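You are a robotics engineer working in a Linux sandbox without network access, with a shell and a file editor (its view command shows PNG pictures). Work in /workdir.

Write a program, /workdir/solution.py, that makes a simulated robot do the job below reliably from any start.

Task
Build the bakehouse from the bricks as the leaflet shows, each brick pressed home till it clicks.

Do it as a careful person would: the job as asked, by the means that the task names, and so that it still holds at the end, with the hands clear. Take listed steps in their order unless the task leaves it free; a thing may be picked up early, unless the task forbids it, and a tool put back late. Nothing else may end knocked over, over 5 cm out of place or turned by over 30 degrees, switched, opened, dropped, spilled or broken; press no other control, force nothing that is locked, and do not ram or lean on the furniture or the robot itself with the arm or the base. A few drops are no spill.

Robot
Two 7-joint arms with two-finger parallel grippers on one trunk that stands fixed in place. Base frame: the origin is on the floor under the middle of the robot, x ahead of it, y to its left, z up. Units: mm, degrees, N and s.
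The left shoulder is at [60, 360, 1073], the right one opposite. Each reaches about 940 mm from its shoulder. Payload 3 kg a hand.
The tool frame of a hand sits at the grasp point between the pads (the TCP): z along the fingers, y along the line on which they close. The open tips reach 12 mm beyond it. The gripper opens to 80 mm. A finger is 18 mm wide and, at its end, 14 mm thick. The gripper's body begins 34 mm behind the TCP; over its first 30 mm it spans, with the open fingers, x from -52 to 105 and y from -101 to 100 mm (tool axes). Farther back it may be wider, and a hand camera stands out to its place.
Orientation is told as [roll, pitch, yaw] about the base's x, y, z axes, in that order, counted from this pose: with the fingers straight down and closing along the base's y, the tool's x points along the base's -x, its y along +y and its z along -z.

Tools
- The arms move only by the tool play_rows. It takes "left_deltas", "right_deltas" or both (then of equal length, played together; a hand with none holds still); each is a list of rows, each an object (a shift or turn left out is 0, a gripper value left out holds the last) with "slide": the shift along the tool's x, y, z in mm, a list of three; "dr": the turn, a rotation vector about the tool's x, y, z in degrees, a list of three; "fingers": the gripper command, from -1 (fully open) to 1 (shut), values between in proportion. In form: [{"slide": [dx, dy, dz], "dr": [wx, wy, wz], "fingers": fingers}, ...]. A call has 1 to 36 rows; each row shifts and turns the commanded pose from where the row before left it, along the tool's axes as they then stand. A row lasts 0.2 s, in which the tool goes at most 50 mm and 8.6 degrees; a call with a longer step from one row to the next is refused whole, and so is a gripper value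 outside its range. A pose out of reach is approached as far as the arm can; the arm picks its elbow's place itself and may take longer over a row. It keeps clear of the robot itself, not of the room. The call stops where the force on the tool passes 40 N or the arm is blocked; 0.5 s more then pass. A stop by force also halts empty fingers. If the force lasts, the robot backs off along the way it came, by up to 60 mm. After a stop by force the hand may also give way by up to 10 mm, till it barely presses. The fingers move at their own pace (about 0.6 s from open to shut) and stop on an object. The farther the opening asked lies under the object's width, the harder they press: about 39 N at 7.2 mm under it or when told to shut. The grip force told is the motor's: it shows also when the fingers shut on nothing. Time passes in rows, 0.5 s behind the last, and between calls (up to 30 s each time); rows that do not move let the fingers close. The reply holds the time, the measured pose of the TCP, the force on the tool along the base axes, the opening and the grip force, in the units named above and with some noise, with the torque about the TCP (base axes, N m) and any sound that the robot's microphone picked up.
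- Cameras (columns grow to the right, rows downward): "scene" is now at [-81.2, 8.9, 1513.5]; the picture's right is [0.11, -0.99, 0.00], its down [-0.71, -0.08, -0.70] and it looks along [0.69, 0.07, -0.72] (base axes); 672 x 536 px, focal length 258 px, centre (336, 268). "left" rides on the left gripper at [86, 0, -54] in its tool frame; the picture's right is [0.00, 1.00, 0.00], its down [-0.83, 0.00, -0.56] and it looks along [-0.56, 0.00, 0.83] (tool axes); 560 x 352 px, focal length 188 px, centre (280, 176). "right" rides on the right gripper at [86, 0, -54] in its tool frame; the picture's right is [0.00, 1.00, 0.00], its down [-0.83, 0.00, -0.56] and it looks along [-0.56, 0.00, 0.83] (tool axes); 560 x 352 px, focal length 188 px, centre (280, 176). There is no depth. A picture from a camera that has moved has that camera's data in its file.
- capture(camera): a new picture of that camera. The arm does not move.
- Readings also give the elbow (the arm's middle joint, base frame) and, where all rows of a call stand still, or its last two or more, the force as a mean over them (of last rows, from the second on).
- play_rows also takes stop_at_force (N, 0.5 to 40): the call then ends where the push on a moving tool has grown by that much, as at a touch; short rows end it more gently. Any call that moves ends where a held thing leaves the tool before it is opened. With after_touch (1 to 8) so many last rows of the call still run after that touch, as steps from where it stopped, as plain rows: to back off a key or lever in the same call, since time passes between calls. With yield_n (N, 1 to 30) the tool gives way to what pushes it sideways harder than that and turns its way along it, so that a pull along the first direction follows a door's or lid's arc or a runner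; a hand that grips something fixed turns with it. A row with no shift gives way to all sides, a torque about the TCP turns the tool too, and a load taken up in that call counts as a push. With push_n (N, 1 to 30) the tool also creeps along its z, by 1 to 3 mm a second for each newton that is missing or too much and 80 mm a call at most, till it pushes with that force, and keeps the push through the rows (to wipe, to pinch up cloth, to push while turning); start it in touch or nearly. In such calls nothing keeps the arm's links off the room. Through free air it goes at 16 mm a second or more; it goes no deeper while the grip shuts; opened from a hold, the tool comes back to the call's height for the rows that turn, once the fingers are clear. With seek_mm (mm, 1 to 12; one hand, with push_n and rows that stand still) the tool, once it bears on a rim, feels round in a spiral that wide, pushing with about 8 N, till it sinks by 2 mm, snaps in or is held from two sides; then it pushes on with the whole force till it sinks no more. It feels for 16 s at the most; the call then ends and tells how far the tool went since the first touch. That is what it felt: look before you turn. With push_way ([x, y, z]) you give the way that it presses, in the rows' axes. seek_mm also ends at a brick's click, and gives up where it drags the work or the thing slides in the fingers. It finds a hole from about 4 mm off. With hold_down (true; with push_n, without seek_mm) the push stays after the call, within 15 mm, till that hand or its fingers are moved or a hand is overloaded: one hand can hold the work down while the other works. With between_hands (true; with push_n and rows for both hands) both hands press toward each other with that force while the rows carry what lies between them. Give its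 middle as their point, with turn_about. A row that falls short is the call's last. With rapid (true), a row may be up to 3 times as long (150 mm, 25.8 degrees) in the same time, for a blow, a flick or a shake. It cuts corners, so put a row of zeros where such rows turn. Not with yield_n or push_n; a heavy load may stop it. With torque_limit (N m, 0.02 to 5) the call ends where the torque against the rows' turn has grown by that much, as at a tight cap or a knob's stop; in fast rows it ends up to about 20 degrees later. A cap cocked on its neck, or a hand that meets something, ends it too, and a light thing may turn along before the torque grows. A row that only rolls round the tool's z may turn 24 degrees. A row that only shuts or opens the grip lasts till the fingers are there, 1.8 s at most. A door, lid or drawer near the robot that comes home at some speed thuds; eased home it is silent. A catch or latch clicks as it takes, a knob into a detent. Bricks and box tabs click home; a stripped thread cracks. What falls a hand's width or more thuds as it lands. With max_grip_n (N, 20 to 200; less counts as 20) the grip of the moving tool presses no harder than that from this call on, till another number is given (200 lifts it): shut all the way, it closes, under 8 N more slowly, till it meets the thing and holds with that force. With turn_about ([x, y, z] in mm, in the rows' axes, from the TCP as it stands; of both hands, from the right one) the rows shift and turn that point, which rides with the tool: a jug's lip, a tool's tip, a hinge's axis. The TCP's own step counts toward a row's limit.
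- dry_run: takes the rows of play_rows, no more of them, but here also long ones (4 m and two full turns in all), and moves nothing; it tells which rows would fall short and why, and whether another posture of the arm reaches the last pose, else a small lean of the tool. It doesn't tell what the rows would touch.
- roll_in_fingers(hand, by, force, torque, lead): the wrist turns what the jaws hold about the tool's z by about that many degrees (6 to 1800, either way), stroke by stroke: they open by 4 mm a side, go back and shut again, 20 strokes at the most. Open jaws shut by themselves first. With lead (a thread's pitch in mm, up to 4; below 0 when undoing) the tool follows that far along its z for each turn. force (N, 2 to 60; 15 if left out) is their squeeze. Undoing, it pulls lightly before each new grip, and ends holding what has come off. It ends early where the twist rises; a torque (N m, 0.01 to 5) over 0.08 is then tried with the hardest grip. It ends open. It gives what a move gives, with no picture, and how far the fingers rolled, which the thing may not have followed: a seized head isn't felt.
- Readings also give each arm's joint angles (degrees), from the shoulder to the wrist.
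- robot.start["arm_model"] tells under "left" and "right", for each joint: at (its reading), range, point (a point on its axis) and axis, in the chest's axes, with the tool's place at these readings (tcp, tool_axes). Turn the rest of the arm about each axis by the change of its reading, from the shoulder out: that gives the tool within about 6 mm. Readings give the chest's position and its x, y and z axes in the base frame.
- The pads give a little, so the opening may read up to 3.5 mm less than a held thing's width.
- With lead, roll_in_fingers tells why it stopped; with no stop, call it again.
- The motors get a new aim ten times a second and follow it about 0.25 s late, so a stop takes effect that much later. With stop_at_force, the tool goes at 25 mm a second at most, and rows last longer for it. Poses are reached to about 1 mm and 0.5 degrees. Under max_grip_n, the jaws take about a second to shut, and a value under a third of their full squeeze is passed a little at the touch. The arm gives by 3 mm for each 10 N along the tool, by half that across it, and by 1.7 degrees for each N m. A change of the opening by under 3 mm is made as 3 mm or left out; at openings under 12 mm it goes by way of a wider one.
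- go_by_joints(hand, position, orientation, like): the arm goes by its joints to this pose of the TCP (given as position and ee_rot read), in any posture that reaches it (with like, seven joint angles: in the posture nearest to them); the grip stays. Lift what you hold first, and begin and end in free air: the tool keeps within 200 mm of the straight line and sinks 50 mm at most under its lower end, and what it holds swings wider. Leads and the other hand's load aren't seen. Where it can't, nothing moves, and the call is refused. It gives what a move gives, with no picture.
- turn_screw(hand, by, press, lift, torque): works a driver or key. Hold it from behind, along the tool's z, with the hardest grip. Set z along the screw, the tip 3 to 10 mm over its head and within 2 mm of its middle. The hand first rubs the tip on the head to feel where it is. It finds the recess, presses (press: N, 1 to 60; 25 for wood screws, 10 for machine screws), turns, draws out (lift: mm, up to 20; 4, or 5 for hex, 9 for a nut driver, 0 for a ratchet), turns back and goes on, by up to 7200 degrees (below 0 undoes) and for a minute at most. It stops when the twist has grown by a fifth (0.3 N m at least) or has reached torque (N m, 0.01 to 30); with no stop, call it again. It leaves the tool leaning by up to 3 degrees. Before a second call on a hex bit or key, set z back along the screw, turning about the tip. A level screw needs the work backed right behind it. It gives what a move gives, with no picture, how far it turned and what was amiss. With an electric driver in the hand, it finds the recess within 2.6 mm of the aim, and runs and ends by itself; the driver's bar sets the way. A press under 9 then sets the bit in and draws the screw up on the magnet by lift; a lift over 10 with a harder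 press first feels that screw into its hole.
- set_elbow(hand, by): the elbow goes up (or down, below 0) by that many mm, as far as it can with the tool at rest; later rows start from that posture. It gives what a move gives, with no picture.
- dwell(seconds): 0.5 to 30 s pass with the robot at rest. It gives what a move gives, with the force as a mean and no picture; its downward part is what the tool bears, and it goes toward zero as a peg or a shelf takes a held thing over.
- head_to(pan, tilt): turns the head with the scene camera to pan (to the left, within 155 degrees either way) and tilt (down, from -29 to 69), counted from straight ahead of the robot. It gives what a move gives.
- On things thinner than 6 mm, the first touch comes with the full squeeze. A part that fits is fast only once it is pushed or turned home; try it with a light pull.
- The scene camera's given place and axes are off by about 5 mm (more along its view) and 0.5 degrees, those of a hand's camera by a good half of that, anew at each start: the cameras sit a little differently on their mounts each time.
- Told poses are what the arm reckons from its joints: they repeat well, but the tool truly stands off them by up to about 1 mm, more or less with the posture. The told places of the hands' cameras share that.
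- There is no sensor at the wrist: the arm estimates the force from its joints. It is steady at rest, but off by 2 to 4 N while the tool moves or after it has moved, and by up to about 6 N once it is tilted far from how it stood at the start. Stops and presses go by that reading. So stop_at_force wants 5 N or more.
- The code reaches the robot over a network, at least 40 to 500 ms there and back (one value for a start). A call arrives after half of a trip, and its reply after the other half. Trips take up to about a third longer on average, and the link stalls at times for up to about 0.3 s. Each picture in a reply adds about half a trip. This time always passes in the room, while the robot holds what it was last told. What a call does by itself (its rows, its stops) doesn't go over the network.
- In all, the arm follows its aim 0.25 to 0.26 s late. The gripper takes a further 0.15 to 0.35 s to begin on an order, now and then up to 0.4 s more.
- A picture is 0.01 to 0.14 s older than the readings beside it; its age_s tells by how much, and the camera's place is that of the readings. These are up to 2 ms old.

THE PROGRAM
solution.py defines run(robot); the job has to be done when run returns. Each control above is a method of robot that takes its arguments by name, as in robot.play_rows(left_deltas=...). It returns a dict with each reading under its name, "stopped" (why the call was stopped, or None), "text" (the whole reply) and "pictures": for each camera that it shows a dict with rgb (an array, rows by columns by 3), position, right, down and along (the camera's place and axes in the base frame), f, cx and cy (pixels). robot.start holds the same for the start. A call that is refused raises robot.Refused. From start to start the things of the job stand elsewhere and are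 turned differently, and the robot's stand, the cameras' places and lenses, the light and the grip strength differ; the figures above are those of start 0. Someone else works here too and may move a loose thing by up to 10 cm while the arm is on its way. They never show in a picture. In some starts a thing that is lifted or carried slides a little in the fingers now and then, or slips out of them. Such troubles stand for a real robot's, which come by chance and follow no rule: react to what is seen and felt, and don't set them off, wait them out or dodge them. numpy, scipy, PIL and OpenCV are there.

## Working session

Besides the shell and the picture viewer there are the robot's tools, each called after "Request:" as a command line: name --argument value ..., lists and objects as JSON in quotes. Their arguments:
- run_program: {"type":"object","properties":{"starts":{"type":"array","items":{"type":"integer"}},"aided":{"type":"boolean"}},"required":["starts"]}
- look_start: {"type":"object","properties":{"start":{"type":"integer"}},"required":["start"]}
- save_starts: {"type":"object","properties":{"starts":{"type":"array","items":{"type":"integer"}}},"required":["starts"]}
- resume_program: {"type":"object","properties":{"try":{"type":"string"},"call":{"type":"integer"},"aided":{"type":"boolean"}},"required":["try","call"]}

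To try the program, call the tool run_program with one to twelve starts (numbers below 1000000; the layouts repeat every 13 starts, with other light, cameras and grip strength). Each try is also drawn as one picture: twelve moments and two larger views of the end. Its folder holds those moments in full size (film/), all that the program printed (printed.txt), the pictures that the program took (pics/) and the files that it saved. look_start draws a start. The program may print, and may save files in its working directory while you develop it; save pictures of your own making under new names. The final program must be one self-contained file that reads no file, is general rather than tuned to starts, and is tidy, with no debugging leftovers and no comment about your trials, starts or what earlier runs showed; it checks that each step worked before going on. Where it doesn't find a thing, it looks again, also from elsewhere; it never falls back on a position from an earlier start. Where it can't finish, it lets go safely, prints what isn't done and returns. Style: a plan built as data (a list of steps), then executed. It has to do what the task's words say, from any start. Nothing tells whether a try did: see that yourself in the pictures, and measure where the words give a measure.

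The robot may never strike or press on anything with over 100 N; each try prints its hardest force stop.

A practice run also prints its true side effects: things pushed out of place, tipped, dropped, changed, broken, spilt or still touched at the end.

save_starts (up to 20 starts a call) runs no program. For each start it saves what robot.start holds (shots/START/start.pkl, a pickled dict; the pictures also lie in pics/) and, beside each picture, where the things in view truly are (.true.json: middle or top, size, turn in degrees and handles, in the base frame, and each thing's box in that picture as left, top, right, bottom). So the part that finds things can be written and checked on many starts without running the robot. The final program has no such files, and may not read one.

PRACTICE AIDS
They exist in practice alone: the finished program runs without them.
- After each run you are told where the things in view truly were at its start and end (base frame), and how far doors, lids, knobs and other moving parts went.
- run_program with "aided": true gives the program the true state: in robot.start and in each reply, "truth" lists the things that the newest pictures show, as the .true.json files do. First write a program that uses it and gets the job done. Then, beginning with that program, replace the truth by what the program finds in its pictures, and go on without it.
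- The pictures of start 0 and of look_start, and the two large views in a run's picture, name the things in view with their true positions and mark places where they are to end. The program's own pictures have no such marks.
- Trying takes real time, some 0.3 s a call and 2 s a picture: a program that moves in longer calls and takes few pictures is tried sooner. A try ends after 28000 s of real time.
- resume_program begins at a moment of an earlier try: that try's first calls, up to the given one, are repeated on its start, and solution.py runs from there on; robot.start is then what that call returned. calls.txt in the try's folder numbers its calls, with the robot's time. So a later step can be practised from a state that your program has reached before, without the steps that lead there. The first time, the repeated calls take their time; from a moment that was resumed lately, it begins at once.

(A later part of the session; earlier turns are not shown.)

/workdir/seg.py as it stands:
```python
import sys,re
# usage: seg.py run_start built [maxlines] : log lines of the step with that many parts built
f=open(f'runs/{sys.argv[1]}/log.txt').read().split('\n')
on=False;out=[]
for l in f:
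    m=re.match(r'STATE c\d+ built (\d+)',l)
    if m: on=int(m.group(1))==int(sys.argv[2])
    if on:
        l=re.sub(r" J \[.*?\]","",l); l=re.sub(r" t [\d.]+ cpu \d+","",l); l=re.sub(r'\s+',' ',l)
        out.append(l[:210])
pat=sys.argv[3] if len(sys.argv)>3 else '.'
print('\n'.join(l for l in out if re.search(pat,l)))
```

```bash
cd /workdir; cat src/e_planner.py
```

```text
# ------------------------------------------------------------------------------------------
# Deciding what to do next

Grip = namedtuple("Grip", "hand tilt cost")
Pick = namedtuple("Pick", "cost arm start grip")
Carry = namedtuple("Carry", "arm item hand start goal step")
Drag = namedtuple("Drag", "arm item hand width shift")
Rescue = namedtuple("Rescue", "cost arm hand width held")
FINGER_ROOM, MOAT, EASY_REACH = 4.5, 22.0, 10.0
TIP_GAP = {ORANGE: 2.7, BEAM: 1.0, ROOF: 3.0, YELLOW: 3.0}


def opening(kind):
    return 2 * (kind.half[1] + FINGER_ROOM)


def tip_drop(tilt):
    """How far the lowest edge of tilted finger tips lies under the TCP."""
    return TIP * np.cos(np.radians(tilt)) + 9 * abs(np.sin(np.radians(tilt)))


@lru_cache(None)
def grips_of(kind):
    """Hand poses in a part's frame. The fingers close across its width, their tips above the studs it will sit on."""
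    grips = []
    itself = Obstacles([(kind, np.eye(4))])
    slope = kind.form == "slope"
    end = kind.half[0] - 11
    offsets = (0,) if kind is ROUND else (0, -24, 24, -end, end) if end > 24 else (0, -4, 4)
    for turn, tilt, offset in product((0, 180) if slope else (0,), (0, 15, -15, 25, 35, 45), offsets):
        gap = min(TIP_GAP.get(kind, 6.5), 3 if tilt > 15 else np.inf)
        hand = hand_pose((offset - 4 * (kind is ROOF), 0, gap + tip_drop(tilt)), turn, tilt)
        if itself.gap(hand, np.array(HAND_BODY)) > 1.5:
            grips.append(Grip(hand, tilt, abs(tilt) / 10 + (tilt < 0) + abs(offset) / 6))
    return grips


LEANING_HANDS = np.array([hand_pose((0, 0, 0), 0, tilt) for tilt in range(-50, 51)])
LOWEST_POINTS = np.array([carry(hand, hand_pieces(SHUT))[..., 2].min() for hand in LEANING_HANDS])


def set_down(kind, held):
    """The most nearly upright pose at the origin in which a hand can set a held part on a top without touching that."""
    parts = LEANING_HANDS @ held
    feet = (parts[:, 2, :3] @ kind.shell.T).min(1) + parts[:, 2, 3]
    best = np.argmax(parts[:, 2, 2] - np.maximum(feet - 1 - LOWEST_POINTS, 0))
    foot = np.r_[carry(parts[best], kind.middle)[:2], feet[best]]
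    return flat(0, 0, 0, -yaw_of(parts[best])) @ shifted(parts[best], -foot)


def backed_off(hand):
    """The pose from which the hand takes its last look at what it will grip."""
    return hand @ pose((0, 0, -55))


class Planner:
    """Knows the table and the house so far, and picks the next carry or drag."""

    def __init__(self, arms, table):
        self.arms, self.table = arms, table
        self.base = None
        self.built = []
        self.tried = []  # the hand poses that a move was begun with in this step

    @property
    def remaining(self):
        return PLAN[len(self.built):]

    @property
    def loose(self):
        return [item for item in self.table.items if item is not self.base]

    def house(self, base, steps):
        return [(step.kind, base @ step.at) for step in steps]

    def obstacles(self, without=None, base=None, steps=None):
        things = [(item.kind, item.pose) for item in self.loose if item is not without] + self.table.backdrop()
        if self.base and without is not self.base:
            base = self.base.pose if base is None else base
            things += [(BASE, base)] + self.house(base, self.built if steps is None else steps)
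        return Obstacles(things)

    def identify(self):
        """Shares the parts that are still to come out among the loose items, as best fits their looks."""
        items, kinds = self.loose, [step.kind for step in self.remaining] + [BASE] * (self.base is None)
        beliefs = np.reshape([item.belief(kind) for item in items for kind in kinds], (len(items), len(kinds)))
        matches = dict(zip(*linear_sum_assignment(beliefs, maximize=True)))
        for i, item in enumerate(items):
            item.wanted = i in matches and beliefs[i, matches[i]] > 0.1
            item.kind = kinds[matches[i]] if item.wanted else max(item.votes, key=item.votes.get)

    def items_of(self, kind):
        """The items taken for a kind, the nearest to the plate first."""
        items = [item for item in self.loose if item.wanted and item.kind is kind]
        return sorted(items, key=lambda item: norm((item.pose - self.base.pose)[:2, 3])) if self.base else items

    def step_for(self, item):
        return next((step for step in self.remaining if item.wanted and step.kind is item.kind), None)

    @staticmethod
    @lru_cache(None)
    def fittings(index):
        """For each grip that clears the house at a step: its cost, and the part's and the hand's pose on the plate."""
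        step = PLAN[index]
        house = Obstacles((earlier.kind, earlier.at) for earlier in PLAN[:index]
                          if earlier.at[2, 3] + earlier.kind.height > step.at[2, 3] + 1)
        pieces = hand_pieces(opening(step.kind))
        result = {}
        for grip in grips_of(step.kind):
            if abs(grip.tilt) <= (0 if step.kind in (BEAM, ROOF) else 15) and abs(grip.hand[0, 3]) < 10:
                for at in step.kind.stances(step.at):
                    gap = house.gap(at @ grip.hand, pieces)
                    if gap > 2.5:
                        result.setdefault(id(grip), []).append((8 / gap, at, at @ grip.hand))
        return result

    def staleness(self, hand):
        """The cost of trying again what has led nowhere before."""
        return 2 * sum(norm(six(inv(tried) @ hand)) < 12 for tried in self.tried)

    def picks(self, kind, at, obstacles):
        """The ways in which a part that lies at a pose can be gripped, the best first."""
        picks, pieces = [], hand_pieces(opening(kind))
        for start, grip in product(kind.stances(at), grips_of(kind)):
            hand = start @ grip.hand
            arms = [arm for arm in self.arms if arm.reaches(hand) and arm.reaches(backed_off(hand))]
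            gap = obstacles.gap(hand, pieces) if arms else 0
            for arm in arms if gap > 1 else ():
                stay = min(norm(six(inv(arm.aim) @ backed_off(hand))) / 100, 0.8)
                strain = max(0, 1.5 - arm.spare_reach(hand) / 20) + (arm.roll(hand) / arm.ROLL_RANGE) ** 6
                picks.append(Pick(grip.cost + 5 / gap + stay + 0.5 * strain + self.staleness(hand), arm, start, grip))
        return sorted(picks, key=lambda pick: pick.cost)

    def direct(self, item, at, step, base, steps):
        """The carry from a pose straight to a step's place, if there is one."""
        fittings = self.fittings(next(i for i, other in enumerate(PLAN) if other is step))
        best = (np.inf, None)
        for pick in self.picks(step.kind, at, self.obstacles(item, base, steps)):
            for cost, goal, hand in fittings.get(id(pick.grip), ()):
                hand = base @ hand
                if pick.cost + cost < best[0] and pick.arm.reaches(hand, spare=EASY_REACH):
                    cost += pick.cost + (pick.arm.roll(hand) / pick.arm.ROLL_RANGE) ** 4
                    if cost < best[0]:
                        best = (cost, Carry(pick.arm, item, pick.start @ pick.grip.hand, pick.start, goal, step))
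        return best[1]

    def placers(self, index, base, shifts=0, spare=0):
        """For each arm, whether it reaches a step's place."""
        hands = [hand for options in self.fittings(index).values() for _, _, hand in options]
        return np.array([np.any([arm.reaches(base @ hand, shifts, EASY_REACH + spare) for hand in hands], 0)
                         for arm in self.arms])

    def in_the_way(self, item, shift):
        """The other things that lie on an item's way, or too near where it ends."""
        goal = item.footprint + shift[:2]
        way = hull(np.r_[item.footprint, goal])
        return [other for other in self.loose if other is not item and (
            distance_between(other.footprint, goal) < MOAT - 8 * (not shift.any())
            or shift.any() and distance_between(other.footprint, way) < 8)]

    def on_the_top(self, outline, shifts):
        """For each shift, whether an outline lies well within the table top."""
        inside = cv2.distanceTransform(self.table.known_top(), cv2.DIST_L2, 3) * self.table.CELL
        cells = np.clip(self.table.cells(outline + shifts[:, None, :2]), 0, np.subtract(self.table.SHAPE, 1))
        return inside[cells[..., 1], cells[..., 0]].min(1) > 20

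    def site_shift(self):
        """Where to the base plate is best slid so that the arms can build on it with the fewest extra moves."""
        shifts = np.array([(x, y, 0) for x in range(-300, 101, 20) for y in range(-400, 401, 20)], float)
        moved = shifts.any(1)
        cost = moved + norm(shifts, axis=1) / 300
        cost[moved & ~self.on_the_top(self.base.footprint, shifts)] = np.inf
        taken = []
        for index in range(len(self.built), len(PLAN)):
            can = self.placers(index, self.base.pose, shifts, 14 * moved)
            item = next((item for item in self.items_of(PLAN[index].kind) if item not in taken), None)
            taken.append(item)
            far = np.array([norm(item.pose[:2, 3] - arm.shoulder[:2]) if item else 0 for arm in self.arms])
            extra = (far > 770) * (1.0 if far.min() < 770 else 0.5 * (far > far.min()))
            cost += np.where(can, extra[:, None], np.inf).min(0)
        best = (np.inf, None)
        for i in np.argsort(cost):
            if cost[i] >= best[0]:
                break
            total = cost[i] + len(self.in_the_way(self.base, shifts[i]))
            if total < best[0]:
                best = (total, shifts[i])
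        return best[1]

    def spots(self, item, site):
        """Free poses on the table for a part, the nearest first; they keep clear of the plate and its way."""
        others = [other.footprint for other in self.loose if other is not item]
        plate = footprint(BASE, site)
        zones = [(outline, 26) for outline in others] + [(plate, 50), (hull(np.r_[plate, self.base.footprint]), 24)]
        free = self.table.known_top()
        for outline, _ in zones:
            cv2.fillConvexPoly(free, self.table.cells(outline), 0)
        room = cv2.distanceTransform(free, cv2.DIST_L2, 3)[::3, ::3] * self.table.CELL
        rows, columns = np.nonzero(room > 22 + min(item.kind.half))
        places = self.table.CORNER + 3 * self.table.CELL * np.c_[columns, rows]
        cost = norm(places - item.pose[:2, 3], axis=1) - 2 * np.minimum(room[rows, columns], 35 + max(item.kind.half))
        nearest = np.min([norm(places - arm.shoulder[:2], axis=1) for arm in self.arms], 0)
        for i in np.argsort(cost):
            for turn in (0, 30, -30, 60, -60, 90, -90, 135, -135, 180) if 480 < nearest[i] < 745 else ():
                at = flat(*places[i], self.table.height, yaw_of(item.pose) + turn)
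                outline = footprint(item.kind, at)
                if ((turn or norm(places[i] - item.pose[:2, 3]) > 15)
                        and all(distance_between(outline, zone) > margin for zone, margin in zones)):
                    yield at

    def set_aside(self, item, site, picks=None, avoid=None):
        """A carry to a free spot: one from which the part can be built in later, if there is any."""
        step, obstacles = self.step_for(item), self.obstacles(item)
        picks = self.picks(item.kind, item.pose, obstacles) if picks is None else picks
        if not picks:
            return None
        index = next((i for i, other in enumerate(PLAN) if other is step), None)
        placers = [arm for arm, can in zip(self.arms, self.placers(index, site)) if can] if step else self.arms
        pieces, fallback, tries = hand_pieces(opening(item.kind)), None, 0
        for at in self.spots(item, site):
            near = any(norm(at[:2, 3] - arm.shoulder[:2]) < 755 for arm in placers)
            if fallback and not near or avoid is not None and distance_between(footprint(item.kind, at), avoid) < 24:
                continue
            for pick in picks[:12]:
                goal = at @ inv(item.pose) @ pick.start
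                hand = goal @ pick.grip.hand
                if pick.arm.reaches(hand, spare=EASY_REACH) and obstacles.gap(hand, pieces) > 5:
                    move = Carry(pick.arm, item, pick.start @ pick.grip.hand, pick.start, goal, None)
                    if step is None or near and self.direct(item, at, step, site, PLAN[:index]):
                        return move
                    fallback, tries = fallback or move, tries + near
                    break
            if tries > 150:
                break
        return fallback

    def shelf_for(self, arm, item):
        """A free pose on the table for the part that an arm holds. One that won't stand yet is laid
        with its studs toward the arm, which can then turn it further."""
        obstacles, pieces = self.obstacles(), hand_pieces(arm.width + 2 * FINGER_ROOM)
        rest = set_down(item.kind, arm.load.at)
        for spot in self.spots(item, self.base.pose):
            at = spot @ rest
            hand, inward = at @ inv(arm.load.at), (arm.shoulder - spot[:3, 3])[:2]
            if ((at[2, 2] > 0.9 or at[:2, 2] @ inward >= 0) and arm.reaches(hand, spare=EASY_REACH)
                    and obstacles.gap(hand, pieces) > 5):
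                return at
        raise Trouble(f"there is no free spot for the {item.kind.name}")

    def haunts(self):
        """Points all over the table and the house at which a fallen part may lie."""
        rows, columns = np.nonzero(cv2.erode(self.table.known_top(), disc(5)))
        places = self.table.CORNER + self.table.CELL * np.c_[columns, rows]
        over_house = norm(places - self.base.pose[:2, 3], axis=1) < norm(BASE.half)
        return np.concatenate([np.insert(places[over_house | (z < 36)], 2, self.table.height + z, axis=1)
                               for z in range(6, 132, 6)])

    def rescue(self, kind, at):
        """How to grip a fallen part so that it can be turned most nearly upright.
        Fingers that can't get in squarely come askew, and turn the part as they shut.
        A plate that lies on its studs is taken by one end, so that it can be stood on the other."""
        obstacles, options, middle = self.obstacles(), [], carry(at, kind.middle)
        ends = (0, 5 - kind.half[0], kind.half[0] - 5) if kind.height < BRICK and at[2, 2] < -0.5 else (0,)
        for turn, skew in product(range(0, 360, min(kind.period, 90)), (0, 20, -20, 40, -40)):
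            across = (at @ flat(0, 0, 0, turn + 90))[:3, 0]
            yaw = np.degrees(np.arctan2(-across[0], across[1]))
            spread = (carry(at, kind.shell) - middle) @ flat(0, 0, 0, yaw + skew)[:3, 1]
            width = 2 * (abs(spread).max() + FINGER_ROOM)
            if abs(across[2]) > 0.45 or width > OPEN:
                continue
            pieces = hand_pieces(width)
            for tilt, end in product((-30, -25, -15, 0, 15, 30, 40, 45, 50), ends[:1] if skew else ends):
                for lift in range(0, 11, 2):
                    place = carry(flat(*middle, yaw), (end, 0, lift))
                    hand, square = (hand_pose(place, way, tilt) @ pose((0, 0, -3.75)) for way in (yaw + skew, yaw))
                    held = inv(square) @ at
                    if (carry(hand, pieces)[..., 2].min() > self.table.height + 0.5
                            and carry(held, kind.shell)[:, 2].min() > -31 and obstacles.gap(hand, pieces) > 0.5):
                        lean = np.degrees(np.arccos(min(set_down(kind, held)[2, 2], 1)))
                        cost = lean + abs(tilt) / 10 + lift / 2 + 10 * abs(across[2]) + abs(skew) / 2
                        options += [Rescue(cost + max(0, 3 - arm.spare_reach(hand) / 20) + 5 * self.staleness(hand),
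                                           arm, hand, width, held)
                                    for arm in self.arms if arm.reaches(hand, np.array([(0, 0, 0), (0, 0, 40)])).all()]
                        break
        return min(options, key=lambda option: option.cost, default=None)

    def pressing(self, step):
        """An arm and a pose on the plate that put shut fingers on a part's studs, unless these are covered."""
        top, options = carry(step.at, step.kind.crown), []
        higher = Obstacles((other.kind, other.at) for other in self.built
                           if other.at[2, 3] + other.kind.height > top[2])
        for arm, tilt, yaw in product(self.arms, (0, 15, 25, 35), (0, 180, 90, 270)):
            local = hand_pose(top + (0, 0, tip_drop(tilt)), yaw, tilt)
            hand = self.base.pose @ local
            if (higher.gap(local, hand_pieces(SHUT)) > 0.5 and arm.reaches(hand, spare=EASY_REACH / 2)
                    and arm.reaches(backed_off(hand))):
                away = min(norm(six(inv(arm.aim) @ hand)) / 100, 2)
                options.append((tilt / 10 + (yaw % 180 > 0) + away, arm, local))
        return min(options, key=lambda option: option[0])[1:] if options else None

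    def drag(self, item, shift, others):
        """A way to slide an item past others by pressing the finger tips on it, where that doesn't tip it over."""
        if item is self.base:
            width, points = 56, [(u, v) for u in (0, -40, 40) for v in (0, -28, 28)]
            things = self.house(item.pose, self.built)
        else:
            lever, end = 11 * (shift @ item.pose[:3, :2]) / norm(shift), item.kind.half[0] - 12
            along = (0, -end, end) if end > 24 else item.kind.crown[:1]
            width, points = SHUT, [(u, 0) for u in along if (abs(lever + (u, 0)) < item.kind.half).all()]
            things = []
        pieces, own = hand_pieces(width), Obstacles(things)
        best = (np.inf, None)
        for arm, point, tilt, yaw in product(self.arms, points, (0, 15, 25, 35, 45, 50), range(0, 360, 15)):
            place = carry(item.pose, (*point, item.kind.height + STUD_HEIGHT + tip_drop(tilt)))
            hand = hand_pose(place, yaw_of(item.pose) + yaw, tilt)
            tips = carry(inv(item.pose) @ hand, [(0, side * (width / 2 + 7), 0) for side in (-1, 1)])
            cost = (tilt / 15 + norm(point) / 30 + (arm.roll(hand) / arm.ROLL_RANGE) ** 4
                    + max(0, 1.5 - arm.spare_reach(hand) / 10)
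                    + min(norm(six(inv(arm.aim) @ backed_off(hand))) / 100, 0.8) + self.staleness(hand))
            if (cost < best[0] and (item is not self.base or (abs(tips[:, :2]) < np.subtract(BASE.half, 6)).all())
                    and arm.reaches(hand, np.array([0 * shift, shift])).all() and arm.reaches(backed_off(hand))
                    and own.gap(hand, pieces) > 4
                    and all(others.gap(shifted(hand, s * shift), pieces) > 2 for s in np.linspace(0, 1, 9))):
                best = (cost, Drag(arm, item, hand, width, shift))
        return best[1]

    def slide_free(self, item, site):
        """Slides a part that no grip gets at to where one does, or first clears its way."""
        options, plate = [], self.base.footprint
        fixed = Obstacles(self.table.backdrop() + [(BASE, self.base.pose)] + self.house(self.base.pose, PLAN))
        for angle, length in product(range(0, 360, 15), (40, 60, 80, 110)):
            shift = length * np.array([np.cos(np.radians(angle)), np.sin(np.radians(angle)), 0])
            way = hull(np.r_[item.footprint, item.footprint + shift[:2]])
            if (distance_between(way, plate) > min(10, distance_between(item.footprint, plate) - 1)
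                    and self.on_the_top(item.footprint, shift[None])[0]
                    and any(pick.arm.reaches(pick.start @ pick.grip.hand, spare=2 * EASY_REACH)
                            for pick in self.picks(item.kind, shifted(item.pose, shift), fixed))):
                blockers = self.in_the_way(item, shift)
                options.append((len(blockers), length, abs(angle - 180), shift, blockers, way))
        for _, _, _, shift, blockers, way in sorted(options, key=lambda option: option[:3]):
            move = self.drag(item, shift, Obstacles([]) if blockers else self.obstacles(item))
            if move and blockers:
                move = self.set_aside(blockers[0], site, avoid=way)
            if move:
                return move
        return None

    def move_away(self, item, site):
        """Any move that gets a part toward a better spot: a carry, clearing its neighbours, or a drag."""
        move = self.set_aside(item, site)
        fixed = Obstacles(self.table.backdrop() + [(BASE, self.base.pose)] + self.house(self.base.pose, self.built))
        if move is None and self.picks(item.kind, item.pose, fixed):
            room = footprint(UNKNOWN, item.pose @ np.diag([3.0, 3.0, 1, 1]))
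            near = [other for other in self.loose if other is not item and distance_between(other.footprint, room) < 20]
            near.sort(key=lambda other: distance_between(other.footprint, item.footprint))
            move = next(filter(None, (self.set_aside(other, site, avoid=room) for other in near)), None)
        return move or self.slide_free(item, site)

    def gets_harder(self, item):
        """Whether the growing house would hinder a pick: next to it, or so far off that the wrist passes low."""
        if distance_between(item.footprint, self.base.footprint) < 110:
            if not self.picks(item.kind, item.pose, self.obstacles(item, steps=PLAN[:len(self.built) + 1])):
                return True
        return (min(norm((item.pose[:3, 3] - arm.shoulder)[:2]) for arm in self.arms) > 760
                and all(pick.grip.tilt > 15 for pick in self.picks(item.kind, item.pose, Obstacles([]))))

    def next_move(self, item):
        """The next thing to do toward building an item in as the next step."""
        shift = self.site_shift()
        if shift is None:
            return None
        site = shifted(self.base.pose, shift)
        blockers = self.in_the_way(self.base, shift)
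        blockers.sort(key=lambda other: min(norm(other.pose[:3, 3] - arm.aim[:3, 3]) for arm in self.arms))
        move = next(filter(None, (self.move_away(other, site) for other in blockers)), None)
        if move or shift.any():
            return move or self.drag(self.base, shift, self.obstacles(self.base))
        for other in self.loose:
            if other is not item and other.wanted and self.gets_harder(other):
                move = move or self.move_away(other, site)
        return move or self.direct(item, item.pose, self.remaining[0], site, self.built) or self.move_away(item, site)
```

```bash
cd /workdir; cat probes/dbg.py; cat ed.py; cat st.py; cat build.sh; cat resume.txt
```

```text
import pickle, time, traceback, os, io
np.set_printoptions(precision=2, suppress=True, linewidth=200)
LOG = open('log.txt', 'w')
def log(*a):
    print(*a, file=LOG, flush=True)
G = dict(n=0, truth={}, b=None, calls=0)
_call = Arm.call
def _c(self, control, **a):
    G['calls'] += 1
    _call(self, control, **a)
    if control == 'capture': G['truth'] = self.reply.get('truth') or []
    elif control != 'play_rows': log('   call', control, self.side, self.tool[:3, 3], self.reply['stopped'])
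    if control != 'play_rows':
        for l in self.reply['text'].splitlines():
            if 'heard' in l: log('   SOUND', l)
Arm.call = _c
_look0 = Arm.look
def _look(self):
    v = _look0(self)
    r, b = self.reply, G['b']
    pickle.dump(dict(pic=r['pictures'][self.side], width=self.width, side=self.side, truth=r.get('truth'), mount=self.mount,
                     load=self.load and (self.load.kind.name, self.load.at, self.load.gripped), table=b.table.height, built=len(b.planner.built),
                     base=b.planner.base and b.planner.base.pose, tool=self.tool), open(f"v{G['n']:03d}.pkl", 'wb'))
    odd = [(t['name'][:22], t['centre'], t['tilt']) for t in G['truth'] if t.get('tilt', 0) > 1 and ('brick' in t['name'] or 'plate' in t['name'])]
    log(f"  look v{G['n']:03d} c{G['calls']} {self.side} at", self.tool[:3, 3], round(heading(self.tool)), 't', r['t'], 'cpu', round(time.process_time()), 'J', np.round(self.reply[self.side + '_joint angles']).astype(int).tolist(), *(['TILTED', odd] if odd else []))
    G['n'] += 1
    return v
Arm.look = _look
_play = Arm.play
def _p(self, poses, width=None, pressing=False, **o):
    try: ok = _play(self, poses, width, pressing, **o)
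    except Trouble:
        log(f"   play c{G['calls']} RAISED at", self.tool[:3, 3], self.reply['stopped']); raise
    r = self.reply
    extra = [l for l in r['text'].splitlines() if 'heard' in l or 'reach' in l or 'left the' in l]
    if o or not ok or extra or pressing:
        log(f"   {'bear' if pressing else 'play'} c{G['calls']}", self.side[0], len(poses), {k: v for k, v in o.items() if k != 'push_way'} or '', 'at', self.tool[:3, 3], 'off', six(inv(poses[-1]) @ self.tool), 'F', r[self.side + '_wrist_force'], 'w', self.width, (r['stopped'] or '')[:70], extra or '')
    return ok
Arm.play = _p
def wrap_fn(name, show):
    f = globals()[name]
    def g(*a, **k):
        r = f(*a, **k); show(r, *a); return r
    globals()[name] = g
def near_truth(at):
    ts = [t for t in G['truth'] if 'centre' in t]
    if not ts: return ''
    t = min(ts, key=lambda t: norm(np.array(t['centre'][:2]) - at[:2, 3]))
    return f"| {t['name'][:26]} {t['centre']} {t['yaw']}"
wrap_fn('solve_mount', lambda r, *a: log('  mount', six(r[0]), 'target', six(r[1]), 'discord', round(r[2], 2), len(a[0])))
wrap_fn('measure', lambda r, *a: log('  measure', a[1][0][0].name, *((six(r.pose), round(r.misfit, 2)) if r else [None])))
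wrap_fn('examine', lambda r, *a: log('  examine x ->', a[1].name, six(r.pose), round(r.misfit, 2), near_truth(r.pose)))
def wrap_m(cls, name, before=None, after=None):
    f = getattr(cls, name)
    def g(*a, **k):
        if before: before(*a)
        r = f(*a, **k)
        if after: after(r, *a)
        return r
    setattr(cls, name, g)
def _shared(b):
    d = {'robot': b.robot, 'UNKNOWN': UNKNOWN}
    d.update({f'K{i}': k for i, k in enumerate(KINDS)}); d.update({f'S{i}': k for i, k in enumerate(PLAN)})
    d.update({c.__name__: c for c in (Builder, Arm, TableMap, Planner, Item, Load)})
    return d
def _plain(b):
    kn = lambda k: k.name
    item = lambda i: dict(votes={kn(k): v for k, v in i.votes.items()}, poses=i.poses, kind=kn(i.kind), pose=i.pose)
    return dict(height=b.table.height, top=b.table.top, items=[item(i) for i in b.table.items], base=item(b.planner.base), built=len(b.planner.built),
                arms=[dict(aim=a.aim, mount=a.mount, heard=a.heard) for a in b.arms], surveys=b.surveys, n=G['n'], calls=G['calls'])
def _restore(b, d):
    K = {k.name: k for k in KINDS + [UNKNOWN]}
    def item(x):
        i = Item(Sighting(K[x['kind']], x['pose'], 0.9, 300, None, False))
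        i.votes, i.poses = Counter({K[k]: v for k, v in x['votes'].items()}), x['poses']
        return i
    b.table.height, b.table.top, b.table.items = d['height'], d['top'], [item(x) for x in d['items']]
    b.planner.base, b.planner.built = item(d['base']), PLAN[:d['built']]
    for a, x in zip(b.arms, d['arms']): a.aim, a.mount, a.heard = x['aim'], x['mount'], x['heard']
    b.surveys = d['surveys']
    G.update(n=d['n'], calls=d['calls'])
def _state(b, *a):
    pickle.dump(_plain(b), open(f"s{G['calls']:04d}.pkl", 'wb'))
    log(f"STATE c{G['calls']} built {len(b.planner.built)} next {b.planner.remaining[0].kind.name}")
def _map(b):
    log('MAP', round(b.table.height, 2), [(i.kind.name, i.pose[:2, 3].round().tolist(), round(float(i.belief(i.kind)), 2), int(i.wanted)) for i in b.table.items])
wrap_m(Builder, '__init__', after=lambda r, b, *a: G.update(b=b))
wrap_m(Builder, 'advance', before=_state)
wrap_m(Builder, 'perform', before=lambda b, m: log('PERFORM', type(m).__name__, m.arm.side, m.item.kind.name, six(m.item.pose)[[0, 1, 5]], 'tilt', round(norm(yaw_and_lean(m.hand)[1])), m.shift if isinstance(m, Drag) else ('step' if m.step else six(m.goal)[[0, 1, 5]])))
wrap_m(Builder, 'measure_load', after=lambda r, b, arm, *a: log('  load', six(inv(arm.load.gripped) @ arm.load.at), G.get('misfit')))
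wrap_fn('fit_looks', lambda r, *a: G.update(misfit=round(float(r.misfit), 2)))
wrap_m(Builder, 'measure_seat', after=lambda r, b, arm, *a: (G.update(home=r), log('  seat: part off', six(inv(r @ arm.load.at) @ arm.tool @ arm.load.at))))
wrap_m(Builder, 'is_on_studs', after=lambda r, *a: log('  on studs', r))
wrap_m(Arm, 'swing_home', before=lambda arm: log('  SWING', arm.side, arm.balked, arm.reply[arm.side + '_joint angles']))
wrap_m(Builder, 'get_bearings', after=lambda r, b: _map(b))
wrap_m(Builder, 'recover', after=lambda r, b: _map(b))
wrap_m(Builder, 'touch', after=lambda r, b, arm, kind, at: log('  TOUCH', arm.side, kind.name, round(r, 2), 'seen', round(at[2, 3], 2)))
wrap_m(Builder, 'press', before=lambda b, arm, local: log(' PRESS', arm.side, local[:3, 3]))
wrap_m(Arm, 'settle', after=lambda r, arm, goal, sw: log('  settled', six(inv(arm.tool) @ goal)))
def _pushed(r, arm, height, *a):
    log('  PUSHED gap', round(r, 2), 'clicked', arm.heard['click'] > G['clicks'], *((arm.load.kind.name, 'tool off home', six(inv(G['home']) @ arm.tool)) if arm.load else ('bare',)))
wrap_m(Arm, 'push_home', before=lambda arm, *a: G.update(clicks=arm.heard['click']), after=_pushed)
wrap_m(Arm, 'rub', before=lambda arm, *a: log('  RUB', *a[1:]))
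_print = print
def print(*a, **k):
    _print(*a, **k)
    if 'file' not in k: _print('!!', *a, file=LOG, flush=True)
_run = run
def run(robot):
    try:
        if robot.start['t'] > 0:
            words = open('/workdir/resume.txt').read().split()
            d = pickle.load(open(words[0], 'rb'))
            def _again(b):
                _restore(b, d)
                if words[1:]:
                    b.planner.identify()
                    b.lose_track(globals()[words[1]], *b.planner.items_of(globals()[words[1]]))
                    for a in b.arms: a.aim = a.tool
            Builder.get_bearings = _again
        _run(robot)
        log('END calls', G['calls'], 'cpu', round(time.process_time()))
    except Exception:
        log(traceback.format_exc()); _print('CRASH', traceback.format_exc().splitlines()[-1])
def sub(f,old,new):
    s=open('/workdir/src/'+f).read(); assert s.count(old)==1,(s.count(old),old); open('/workdir/src/'+f,'w').write(s.replace(old,new))
def between(f,a,b,new):
    s=open('/workdir/src/'+f).read(); i=s.index(a); j=s.index(b,i) if b else len(s); open('/workdir/src/'+f,'w').write(s[:i]+new+s[j:])
import re,glob,sys
for f in sorted(glob.glob(f'runs/{sys.argv[1]}_*/log.txt')):
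    out=[];cur=None
    for l in open(f):
        m=re.match(r'PERFORM (\w+) (\w)\w+ (.*?) \[.*tilt (\d+) (.*)',l)
        if m:
            w=m[3].split(); nm=w[0][:3]+w[-1][:2]
            out.append(f" {m[2]}.{nm}{'/'+m[4] if m[4]!='0' else ''}{'' if m[5]=='step' else '>' if m[1]=='Carry' else '~'}")
        m=re.match(r'  PUSHED gap (\S+) clicked (\w+) (\w+)',l)
        if m: out.append((f"({'P' if m[3]=='bare' else ''}{m[1]}{'c' if m[2]=='True' else ''})") if float(m[1])<3.4 or m[3]=='bare' else 'x')
        if l.startswith('!!'): out.append('!')
        if 'pop' in l and 'heard' in l: out.append('POP')
        if 'left the tool' in l: out.append('SLIP')
    print(f.split('/')[1],re.sub('x{6,}',lambda m:f'x{len(m[0])}',''.join(out)))
#!/bin/bash
# usage: build.sh [extra files...]
cd /workdir
python - "$@" <<'P'
import glob,sys
parts=[open(f).read().strip('\n') for f in sorted(glob.glob('src/[a-y]_*.py'))+sys.argv[1:]]
open('solution.py','w').write('\n\n\n'.join(parts)+'\n')
P
python -m py_compile solution.py
/workdir/runs/036_start213/s0089.pkl GREY
```

```bash
cd /workdir; grep -n "hand_pieces" -A22 src/d_map.py | sed -n 1,70p; grep -n "STATE\|PUSHED\|PRESS" runs/038_start224/log.txt | sed -n 20,90p
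```

```text
10:def hand_pieces(width):
11-    return np.array(finger_pieces(width) + HAND_BODY)
12-
13-
14-def footprint(kind, at):
15-    return hull(carry(at, kind.box))
16-
17-
18-def distance_between(one, other):
19-    """The distance between two convex polygons, at least; below 0 where they overlap."""
20-    edges = np.concatenate([polygon - np.roll(polygon, 1, 0) for polygon in (one, other)])
21-    normals = edges[:, ::-1] * (1, -1) / (norm(edges, axis=1, keepdims=True) + 1e-9)
22-    a, b = one @ normals.T, other @ normals.T
23-    return np.maximum(a.min(0) - b.max(0), b.min(0) - a.max(0)).max()
24-
25-
26-class Obstacles:
27-    """Things as convex columns, which a hand that comes from above has to stay clear of."""
28-
29-    def __init__(self, things):
30-        things = list(things) or [(UNKNOWN, flat(0, 0, -1e4))]
31-        self.points = np.array([carry(at, kind.column) for kind, at in things])
32-        self.axes = np.array([np.r_[at[:3, :3].T, [at[:3, :3] @ kind.slant]] for kind, at in things])
305:  PUSHED gap 0.3 clicked True white brick tool off home [-0.6  -0.15 -0.3   0.   -0.1   0.  ]
308:STATE c294 built 6 next long brown plate
333:  PUSHED gap 0.3 clicked True long brown plate tool off home [-0.63  0.04 -0.31  0.   -0.1  -0.16]
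336:STATE c317 built 7 next red brick
363:  PUSHED gap -0.1 clicked True red brick tool off home [-0.06  0.    0.09  0.14 -0.2  -0.17]
366:STATE c341 built 8 next red slope
379:STATE c355 built 8 next red slope
401:  PUSHED gap -0.1 clicked True red slope tool off home [ 0.53 -0.47  0.1   0.1   0.1   0.18]
404:STATE c377 built 9 next red slope
428:  PUSHED gap 0.5 clicked False red slope tool off home [ 0.41 -0.6  -0.5   0.1   0.4   0.09]
435: PRESS right [ 10.7  16.  106.3]
444:  PUSHED gap 0.15 clicked False bare
445: PRESS right [ 10.7  16.  106.3]
454:  PUSHED gap 0.15 clicked False bare
455: PRESS right [ 10.7  16.  106.3]
464:  PUSHED gap 0.15 clicked False bare
465: PRESS right [-42.7  16.  106.3]
474:  PUSHED gap 0.05 clicked False bare
475: PRESS right [-16.   16.  106.3]
484:  PUSHED gap 0.05 clicked False bare
485: PRESS right [ 10.7  16.  106.3]
494:  PUSHED gap 0.25 clicked False bare
495: PRESS right [-42.7  16.  106.3]
504:  PUSHED gap -0.05 clicked False bare
505: PRESS right [-16.   16.  106.3]
514:  PUSHED gap -0.05 clicked False bare
515:STATE c474 built 10 next black brick
538:  PUSHED gap -0.2 clicked True black brick tool off home [-0.05 -0.32  0.2   0.3  -0.   -0.09]
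541: PRESS right [-16.   16.  125.5]
550:  PUSHED gap 0.15 clicked False bare
551: PRESS right [-16.   16.  125.5]
560:  PUSHED gap 1.05 clicked False bare
561:STATE c512 built 11 next brown brick
583:  PUSHED gap 0.39 clicked True brown brick tool off home [ 0.12  0.06 -0.37 -0.05 -0.3  -0.21]
586: PRESS right [ 64.  -32.   44.2]
595:  PUSHED gap -0.25 clicked False bare
596: PRESS right [-16.   16.  125.5]
605:  PUSHED gap 0.95 clicked False bare
606: PRESS right [ 64.  -32.   42.3]
615:  PUSHED gap -0.05 clicked False bare
616: PRESS right [-16.   16.  125.5]
625:  PUSHED gap 0.05 clicked False bare
626:STATE c571 built 12 next white round brick
648:  PUSHED gap 0.1 clicked True white round brick tool off home [ 0.03 -0.08 -0.1   0.    0.    0.22]
651: PRESS left [ -8.   24.  144.7]
660:  PUSHED gap 0.25 clicked False bare
661: PRESS right [ 64.  -32.   42.3]
670:  PUSHED gap 0.05 clicked False bare
671: PRESS right [ -8.   24.  144.7]
680:  PUSHED gap 0.05 clicked False bare
681: PRESS right [ 64.  -32.   42.3]
690:  PUSHED gap -0.05 clicked False bare
691:STATE c631 built 13 next yellow slope
713:  PUSHED gap -0.21 clicked True yellow slope tool off home [-0.19  0.15  0.16 -0.11 -0.1   0.04]
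716: PRESS right [ 58.7 -32.   61.5]
725:  PUSHED gap -0.05 clicked False bare
726: PRESS right [ -8.   24.  144.7]
735:  PUSHED gap 0.25 clicked False bare
736: PRESS right [ 58.7 -32.   61.5]
745:  PUSHED gap -0.15 clicked False bare
746: PRESS right [ -8.   24.  144.7]
755:  PUSHED gap -0.05 clicked False bare
```

```bash
cd /workdir; python st.py 038; python seg.py 038_start224 9 | cut -c1-220 | head -70
```

```text
038_start222  r.redbr> l.lonpl> r.grepl~ l.whibr/25> l.orapl(1.9)(P0.3c) r.grebr(0.3c) r.grebr/15(0.59c) l.redsl> l.whiar(-0.1c) r.whibr(-0.1c) l.whibr(2.7c)(P0.3) l.lonpl(1.0c) l.redbr(0.1c) r.redsl(0.3c) r.redsl(-0.0c) r.blabr(0.0c) l.brobr/15(-0.11c) l.whibr(-6.1)(-5.7)(-5.2)! l.whibr(0.2c) r.yelsl/15SLIP!! r.yelsl/15(0.09c)
038_start223  r.grepl~ r.whiar/35~ l.orapl(0.6c) r.grebrx(0.0c) r.grebr/15(-0.09c) r.whiar(-0.1c) r.whibr(-0.0c) r.whibr(0.3c) l.lonpl/35> l.lonpl(0.2c) r.redbr(-0.2c) r.redsl(0.6c) r.redsl(0.4c) r.blabr(0.4c) l.brobr/15(-0.51c) l.whibr(-0.7c) r.yelsl/15(-0.09c)
038_start224  r.grebr> r.grepl~ r.yelsl/45~ r.yelsl/25> r.redsl/35~ l.orapl(1.2)(P0.05c) r.grebr(-0.4c) r.grebrx(0.1c) l.whiar(0.2c) r.whibr(0.1c) l.whibr(0.3c) l.lonpl(0.3c) r.redbr/15(-0.1c) r.redsl/15> r.redsl(-0.1c) r.redsl(0.5)(P0.15)(P0.15)(P0.15)(P0.05)(P0.05)(P0.25)(P-0.05)(P-0.05) r.blabr(-0.2c)(P0.15)(P1.05) r.brobr/15(0.39c)(P-0.25)(P0.95)(P-0.05)(P0.05) l.whibr(0.1c)(P0.25)(P0.05)(P0.05)(P-0.05) r.yelsl/15(-0.21c)(P-0.05)(P0.25)(P-0.15)(P-0.05)!
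038_start225  r.redsl/15> r.brobr> r.grebr> r.redsl> l.grepl/25~ l.orapl/15(1.19)(P0.1c) r.grebr(-0.1c) r.grebr(-1.57c)(P0.3) l.whiar/15(0.19c) l.whibr(0.1c) l.whibr/15(-0.21c) l.lonpl/15>SLIP! l.lonpl> r.lonpl(0.6c) r.redbr(2.0c)(P0.4) r.redsl(0.5c) r.redsl(0.2c) r.blabr(-2.28c)(P0.3) r.brobr/15(-2.02c)(P0.3) r.whibrx(-4.2)(2.39)(P-7.5)(P-8.2)!!!!!!!!!!
038_start226  l.redsl> r.grebr> l.grepl~ r.redbr/35~ l.orapl(1.8)(P-0.1c) r.grebrx(0.1c) r.grebr(0.3c) l.whiar(0.1c) r.whibr(0.1c) l.whibr(0.1c) l.lonpl(-0.2c) r.redbr/15(0.29c) r.redsl(0.3c) r.redsl(0.0c) r.blabr(0.2c) l.brobr/15(0.19c) l.whibr(-0.1c) r.yelsl> r.yelsl/15(-0.09c)
038_start227  r.grebr> r.grepl/35~ r.orapl(1.9)(P0.15c) l.grebr(0.1c) r.grebr(0.1c) l.whiar(0.1c) l.whibr(0.4c) r.whibr(-0.1c) l.lonpl(0.1c) r.redbr(0.1c) r.redsl(0.1c) l.redsl(0.1c) r.blabr(0.3c) l.brobr> r.brobr/15(0.09c) l.whibr(-0.1c) r.yelsl/15(0.21c)
038_start228  l.whiar> r.redsl> l.grepl/15~ r.blabr/45> l.orapl(1.2)(P0.0c) r.grebr(-0.4c) r.grebr(-0.2c) l.whiar(0.8c)POP l.whibrSLIP! l.whibr(0.2c)(P0.2)(P0.1c) r.whibr(0.04c) l.lonpl(0.7c) r.redbr(1.5c) r.redsl(-0.1c) r.redsl(0.15c) r.blabr(0.1c) l.brobr/15(-0.01c) l.whibr(-0.0c) l.yelsl/15(-0.21c)
038_start229  l.brobr> l.grepl~ r.grebr/25> l.blabr/45~ r.orapl/15(1.79)(P0.55c) l.grebr(0.0c) r.grebr/15(0.09c) l.whiar(-0.3c) l.whibr(-0.3c) l.whibr(-0.1c) l.lonpl(-2.5c)(P-0.25) r.redbr(0.7)(P0.75c) r.redsl(1.1c) r.redsl> l.redsl(0.4c)!!!!!! r.blabr/25> l.blabr(-0.2c) l.brobr/15(-0.21c) l.whibr/15(-3.3c)(P-0.35) r.yelsl> l.yelsl/15(0.19c)
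038_start230  r.redsl> r.grepl~ l.orapl(2.9)(P0.3c) r.grebr(0.1c) r.grebr(-0.1c) r.whiar/15> l.whiar(-0.2c) r.whibr(2.4c)(P-0.3) l.whibr/15(1.08c) l.lonpl(-0.0c) r.redbrSLIP! r.redbr(2.2c)(P-0.1) r.redsl(0.3c) r.redsl(-0.1c) r.blabrPOP(0.1c)(P-0.4c) l.brobr/15(0.19c) r.whibr(-0.0c) r.yelsl/15> r.yelsl/15(0.31c)
038_start231  l.brobr> l.redsl~ l.redsl~ l.redsl> l.grepl~ l.orapl(2.1)(P-0.0c) r.blabr/45~ r.blabr/25> r.grebr/15(-0.21c) r.grebr/15(-0.01c) r.whiar(1.8)(P0.1c) l.whibr(-0.0c) l.whibr(0.1c) l.lonpl(0.8c) r.redbr(-0.19c) r.redsl(0.1c) r.redsl(0.5c) r.blabr(0.3c) l.brobr/15(-0.21c) r.whibr(0.2c) r.yelsl/15> l.yelsl/15(-0.11c)
038_start232  r.grebr> l.whibr> r.grepl~ l.orapl(2.5)(P0.2c) l.grebr(-0.2c) l.grebr(-0.0c) l.whiarSLIP!!!!!!!!!!!!!!!!!!!!!!!!!!!!!!!!!!!!!!!!!!
038_start233  l.blabr> l.redsl> l.grepl/25~ l.orapl(2.0)(P4.35)(P0.35c) r.grebr(-0.4c) r.grebr(-0.2c) r.whiar/25> r.whiar(0.2c) r.whibr(-0.2c) l.whibr(0.7c) l.lonpl(0.4c) r.redbr(-2.43c)(P-0.25) l.redsl(0.4c) r.redsl(0.2c) l.blabr(0.4c) l.brobr/15(2.09c)(P0.25) l.whibr(0.2c) r.yelsl/15(1.99c)(P0.05)
STATE c377 built 9 next red slope
 look v079 c379 right at [ 835.4 -328.2 817.8] 85
 examine x -> red slope [ 830.87 -338.08 739.24 -0. -0. -94.89] 0.31 
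PERFORM Carry right red slope [ 830.87 -338.08 -94.89] tilt 0 step
 play c381 r 9 {'stop_at_force': 7} at [ 831.6 -333.5 755.5] off [-0.62 -0.33 -0.15 0. 0.1 -0.09] F [0.3, 0.3, 1.9] w 41.1 
 play c382 r 1 {'max_grip_n': 200} at [ 831.5 -333.5 755.5] off [-0.61 -0.23 -0.15 0.1 0.1 -0.09] F [0.4, 0.1, 1.8] w 30.9 
 look v080 c384 right at [ 831.5 -334.3 789.4] 85
 load [-0.81 -0.12 0. 0. -0. 0.21] 0.52
 look v081 c386 right at [701.8 -81.5 858.3] 174
 measure green base plate [680.68 -95.13 740.52 -0.02 0.42 -5.95] 0.58
 measure green base plate [680.67 -95.12 740.81 0. 0.54 -5.96] 0.58
 load [-0.86 -0.17 0. 0. -0. 0.16] 0.63
 seat: part off [-1.13 -0.6 32.39 0. 0.1 0.1 ]
 play c388 r 8 {'stop_at_force': 7} at [704.9 -80.8 833.6] off [ 0.41 -0.4 -0.2 0. 0. -0.1 ] F [1.1, 0.2, 1.5] w 30.9 
 look v082 c389 right at [704.9 -80.8 833.6] 174
 measure green base plate [680.99 -95.19 740. 0.21 -0.08 -5.99] 0.46
 measure green base plate [680.93 -95.22 739.86 0.15 -0.1 -5.96] 0.46
 load [-0.37 -0.14 0. 0. -0. -0.08] 0.56
 seat: part off [ 2.52 0.61 7.7 0. -0. -0.09]
 settled [ 0.17 0.34 -0.3 0. -0.2 -0.09]
 bear c395 r 9 at [702.7 -80.7 828.3] off [ 2.73 -1.88 -10.39 0.3 0.72 -0.14] F [-1.0, 0.4, 16.5] w 30.9 
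 bear c396 r 5 at [702.7 -80.8 826.2] off [ 4.27 -2.66 -13.77 0.3 0.82 -0.14] F [3.1, 1.0, 19.8] w 30.9 
 bear c397 r 4 at [702.8 -80.7 826.1] off [ 4.89 -3.07 -18.05 0.2 0.82 -0.14] F [-0.9, -0.8, 28.7] w 30.9 
 bear c398 r 10 at [702.8 -80.6 826.4] off [ 0.87 -0.89 -0.68 0.1 0.32 -0.04] F [0.9, 0.3, 0.4] w 30.9 
 PUSHED gap 0.5 clicked False red slope tool off home [ 0.41 -0.6 -0.5 0.1 0.4 0.09]
 look v083 c399 right at [702.8 -80.6 826.4] 174
 measure green base plate [681.36 -94.51 739.9 0.03 -0.04 -5.9 ] 0.45
 measure green base plate [681.31 -94.53 739.99 -0. 0.05 -5.89] 0.47
 on studs True
 play c400 r 1 {'max_grip_n': 20} at [702.8 -80.5 826.6] off [ 0.86 -0.99 -0.88 0. 0.02 -0.04] F [-0.4, 0.0, 0.8] w 31.3 
 play c401 r 1 {'max_grip_n': 20} at [702.5 -80.5 825.6] off [ 0.55 -0.96 0.12 0. 0.02 -0.04] F [0.4, -0.2, 0.0] w 41.1 
 PRESS right [ 10.7 16. 106.3]
 look v084 c404 right at [693.4 -80.2 901.4] 174
 measure green base plate [685.62 -93.34 742.64 0.97 -1.06 -6.87] 0.81
 measure green base plate [680.76 -94.28 739.85 -0.01 0.45 -6.11] 0.72
 play c406 r 6 {'stop_at_force': 7} at [693.3 -79.3 851.6] off [ 0.17 -0.23 0.05 0.2 0.1 -0.11] F [-0.5, 1.0, 1.9] w 0.0 
 bear c407 r 8 at [692.7 -79.4 846.2] off [ 1.42 -1.13 -7.56 0.3 0.5 -0.11] F [1.4, 1.2, 10.9] w 0.0 
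 bear c408 r 6 at [692.6 -79.4 846.1] off [ 2.8 -2. -15.24 0.3 0.8 -0.11] F [-0.8, 0.9, 22.3] w 0.0 
 bear c409 r 3 at [692.7 -79.3 846. ] off [ 3.36 -2.4 -17.51 0.2 0.7 -0.11] F [-0.3, 0.6, 27.0] w 0.0 
 bear c410 r 10 at [692.9 -79.1 846.3] off [-0.24 -0.39 -0.25 -0.1 -0.1 -0.11] F [0.0, 1.6, 0.4] w 0.0 
 PUSHED gap 0.15 clicked False bare
 PRESS right [ 10.7 16. 106.3]
 look v085 c413 right at [692.9 -79.3 901.9] 174
 measure green base plate [681.07 -94.15 740.6 0.03 1.29 -6.1 ] 0.72
 measure green base plate [681.2 -94.21 740.15 -0.04 0.64 -6.02] 0.72
 play c415 r 6 {'stop_at_force': 7} at [693.7 -80. 851.6] off [ 0.35 0.59 0.05 -0.2 -0.1 -0.1 ] F [0.3, -1.3, 0.4] w 0.0 
 bear c416 r 8 at [693.6 -79.9 846.2] off [ 2.09 -0.58 -7.56 0.1 0.4 -0.1 ] F [1.4, 1.2, 12.0] w 0.0 
 bear c417 r 6 at [693.6 -79.9 846.1] off [ 3.57 -1.44 -15.25 0.2 0.8 -0.1 ] F [1.7, 0.7, 24.1] w 0.0 
 bear c418 r 3 at [693.6 -79.9 846. ] off [ 4.03 -1.73 -17.53 0.2 0.8 -0.1 ] F [0.1, 0.0, 27.8] w 0.0 
 bear c419 r 10 at [693.7 -79.7 846.3] off [ 0.32 0.29 -0.25 -0.1 0.1 -0.1 ] F [0.0, 1.1, 0.6] w 0.0 
 PUSHED gap 0.15 clicked False bare
 PRESS right [ 10.7 16. 106.3]
 look v086 c422 right at [693.2 -79.5 901.4] 174
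 measure green base plate [681.15 -94.04 740.46 -0. 0.8 -6.01] 0.6
 measure green base plate [681.17 -94.02 740.14 0.01 0.52 -6.05] 0.6
 play c424 r 6 {'stop_at_force': 7} at [693.9 -79.3 851.4] off [ 0.41 0.02 0.25 -0.1 0. -0.05] F [0.3, 0.4, -0.1] w 0.0 
 bear c425 r 8 at [693.5 -79.6 846.2] off [ 1.88 -0.72 -7.37 0.1 0.4 0.05] F [2.3, 1.3, 12.3] w 0.0 
 bear c426 r 6 at [693.4 -79.6 846.1] off [ 3.26 -1.57 -15.05 0.4 0.8 0.05] F [2.1, 0.8, 25.1] w 0.0 
 bear c427 r 3 at [693.4 -79.6 846. ] off [ 3.73 -1.85 -17.33 0.4 0.9 0.05] F [0.5, 0.1, 28.8] w 0.0 
 bear c428 r 10 at [693.5 -79.5 846.3] off [ 0.03 0.26 -0.05 0.1 0.1 0.05] F [0.5, 0.5, 2.1] w 0.0 
 PUSHED gap 0.15 clicked False bare
 PRESS right [-42.7 16. 106.3]
 look v087 c431 right at [640.4 -74. 900.9] 174
 measure green base plate [681.59 -94.33 739.59 -0.02 -0.09 -5.88] 0.46
 measure green base plate [681.62 -94.28 739.82 0.02 -0.11 -5.9 ] 0.47
 play c433 r 6 {'stop_at_force': 7} at [641.1 -74.5 851.6] off [ 0.39 0.42 0.05 0.1 -0. -0.28] F [-0.2, 0.2, 0.3] w 0.0 
 bear c434 r 8 at [640.9 -74.3 846.1] off [ 1.94 -0.88 -6.99 0.3 0.4 -0.28] F [1.3, 1.7, 12.9] w 0.0 
 bear c435 r 6 at [640.9 -74.1 845.9] off [ 3.35 -1.99 -14.29 0.4 0.8 -0.38] F [-1.9, 0.7, 27.2] w 0.0 
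 bear c436 r 3 at [640.8 -74.1 845.9] off [ 3.69 -2.28 -16.64 0.4 1. -0.28] F [-1.1, 0.0, 30.4] w 0.0 
 bear c437 r 9 at [641. -74.1 846.2] off [ 0.25 0.03 -0.25 0.1 0.1 -0.38] F [-0.3, 0.3, 3.8] w 0.0 
```

```bash
cd /workdir; sed -n 1,12p src/d_map.py; grep -n "def finger_pieces" -B8 -A14 src/b_vision.py; sed -n 26,60p src/d_map.py; ls runs/038_start224/*.pkl | grep "/s" | tr '\n' ' '; sed -n 395,412p runs/038_start224/calls.txt | cut -c1-200
```

```text
# ------------------------------------------------------------------------------------------
# What is on the table

HAND_BODY = [corners((-22, 22), (-102, 102), (-100, -33)), corners((-53, -20), (-17, 17), (-80, -41)),
             corners((20, 106), (-15, 15), (-100, -46)), corners((-55, 55), (-55, 55), (-220, -100))]
WRIST = corners((-175, 175), (-140, 140), (-420, -195))  # comes down low when the hand leans far over
HAND_AXES = np.array([(1, 0, 0), (0, 1, 0), (0, 0, 1), (0, 0.8, 0.6), (0, -0.8, 0.6)])


def hand_pieces(width):
    return np.array(finger_pieces(width) + HAND_BODY)

27-def opened(mask, radius):
28-    return cv2.morphologyEx(np.uint8(mask), cv2.MORPH_OPEN, disc(radius)) > 0
29-
30-
31-def pixels_of(mask):
32-    return cv2.findNonZero(np.uint8(mask))[:, 0] + 0.5
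33-
34-
35:def finger_pieces(width):
36-    """Convex pieces that cover both fingers, in the tool frame."""
37-    pieces = []
38-    for side in (-1, 1):
39-        def ys(inner, outer):
40-            return side * (width / 2 + inner), side * (width / 2 + outer)
41-        pieces += [corners((-9.5, 9.5), ys(0, 14.5), (-5.5, 13)),
42-                   np.r_[corners((-10, 10), ys(8, 15), (-5,)), corners((-12, 12), ys(17, 27), (-22,))],
43-                   corners((-12, 12), ys(10, 27), (-40, -19))]
44-    return pieces
45-
46-
47-class View:
48-    """A hand camera's picture, with its pixels sorted into colour families."""
49-
class Obstacles:
    """Things as convex columns, which a hand that comes from above has to stay clear of."""

    def __init__(self, things):
        things = list(things) or [(UNKNOWN, flat(0, 0, -1e4))]
        self.points = np.array([carry(at, kind.column) for kind, at in things])
        self.axes = np.array([np.r_[at[:3, :3].T, [at[:3, :3] @ kind.slant]] for kind, at in things])
        self.own = np.einsum("npi,nai->nap", self.points, self.axes)

    def gaps(self, tool, pieces):
        """Each obstacle's least distance from pieces that ride with the tool."""
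        def apart(a, b):
            return np.maximum(a.min(-1) - b.max(-1), b.min(-1) - a.max(-1)).max(-1)

        pieces = carry(tool, np.r_[pieces, [WRIST]] if tool[2, 2] > -0.94 else pieces)
        hand_axes = HAND_AXES @ tool[:3, :3].T
        by_hand = apart((hand_axes @ pieces.transpose(0, 2, 1))[:, None], hand_axes @ self.points.transpose(0, 2, 1))
        by_own = apart(self.axes @ pieces.transpose(0, 2, 1)[:, None], self.own)
        return np.maximum(by_hand, by_own).min(0)

    def gap(self, tool, pieces):
        return self.gaps(tool, pieces).min()


class Slab:
    """A strip of what stands leaning back beyond the free table top: the leaflet."""

    column = np.array([(x, y, z) for y in (-20, 20)
                       for x, z in ((0, -200), (400, -200), (400, 300), (120, 300), (0, 0))], float)
    slant = np.array([-300, 0, 120]) / np.hypot(300, 120)


class Item:
    """Something loose on the table, with what the pictures so far took it for.
    It is wanted if it has been matched with a part that is still to be built in."""
runs/038_start224/s0054.pkl runs/038_start224/s0068.pkl runs/038_start224/s0079.pkl runs/038_start224/s0088.pkl runs/038_start224/s0101.pkl runs/038_start224/s0109.pkl runs/038_start224/s0139.pkl runs/038_start224/s0168.pkl runs/038_start224/s0208.pkl runs/038_start224/s0249.pkl runs/038_start224/s0272.pkl runs/038_start224/s0294.pkl runs/038_start224/s0317.pkl runs/038_start224/s0341.pkl runs/038_start224/s0355.pkl runs/038_start224/s0377.pkl runs/038_start224/s0474.pkl runs/038_start224/s0512.pkl runs/038_start224/s0571.pkl runs/038_start224/s0631.pkl 395 793.3 s play_rows
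396 794.9 s play_rows
397 796.3 s play_rows
398 798.9 s play_rows
399 799.0 s capture
400 803.2 s play_rows
401 804.1 s play_rows
402 805.1 s play_rows
403 806.7 s play_rows
404 806.8 s capture
405 812.5 s play_rows
406 814.4 s play_rows
407 816.5 s play_rows
408 818.4 s play_rows
409 819.5 s play_rows
410 822.1 s play_rows
411 823.1 s play_rows
412 824.7 s play_rows
```

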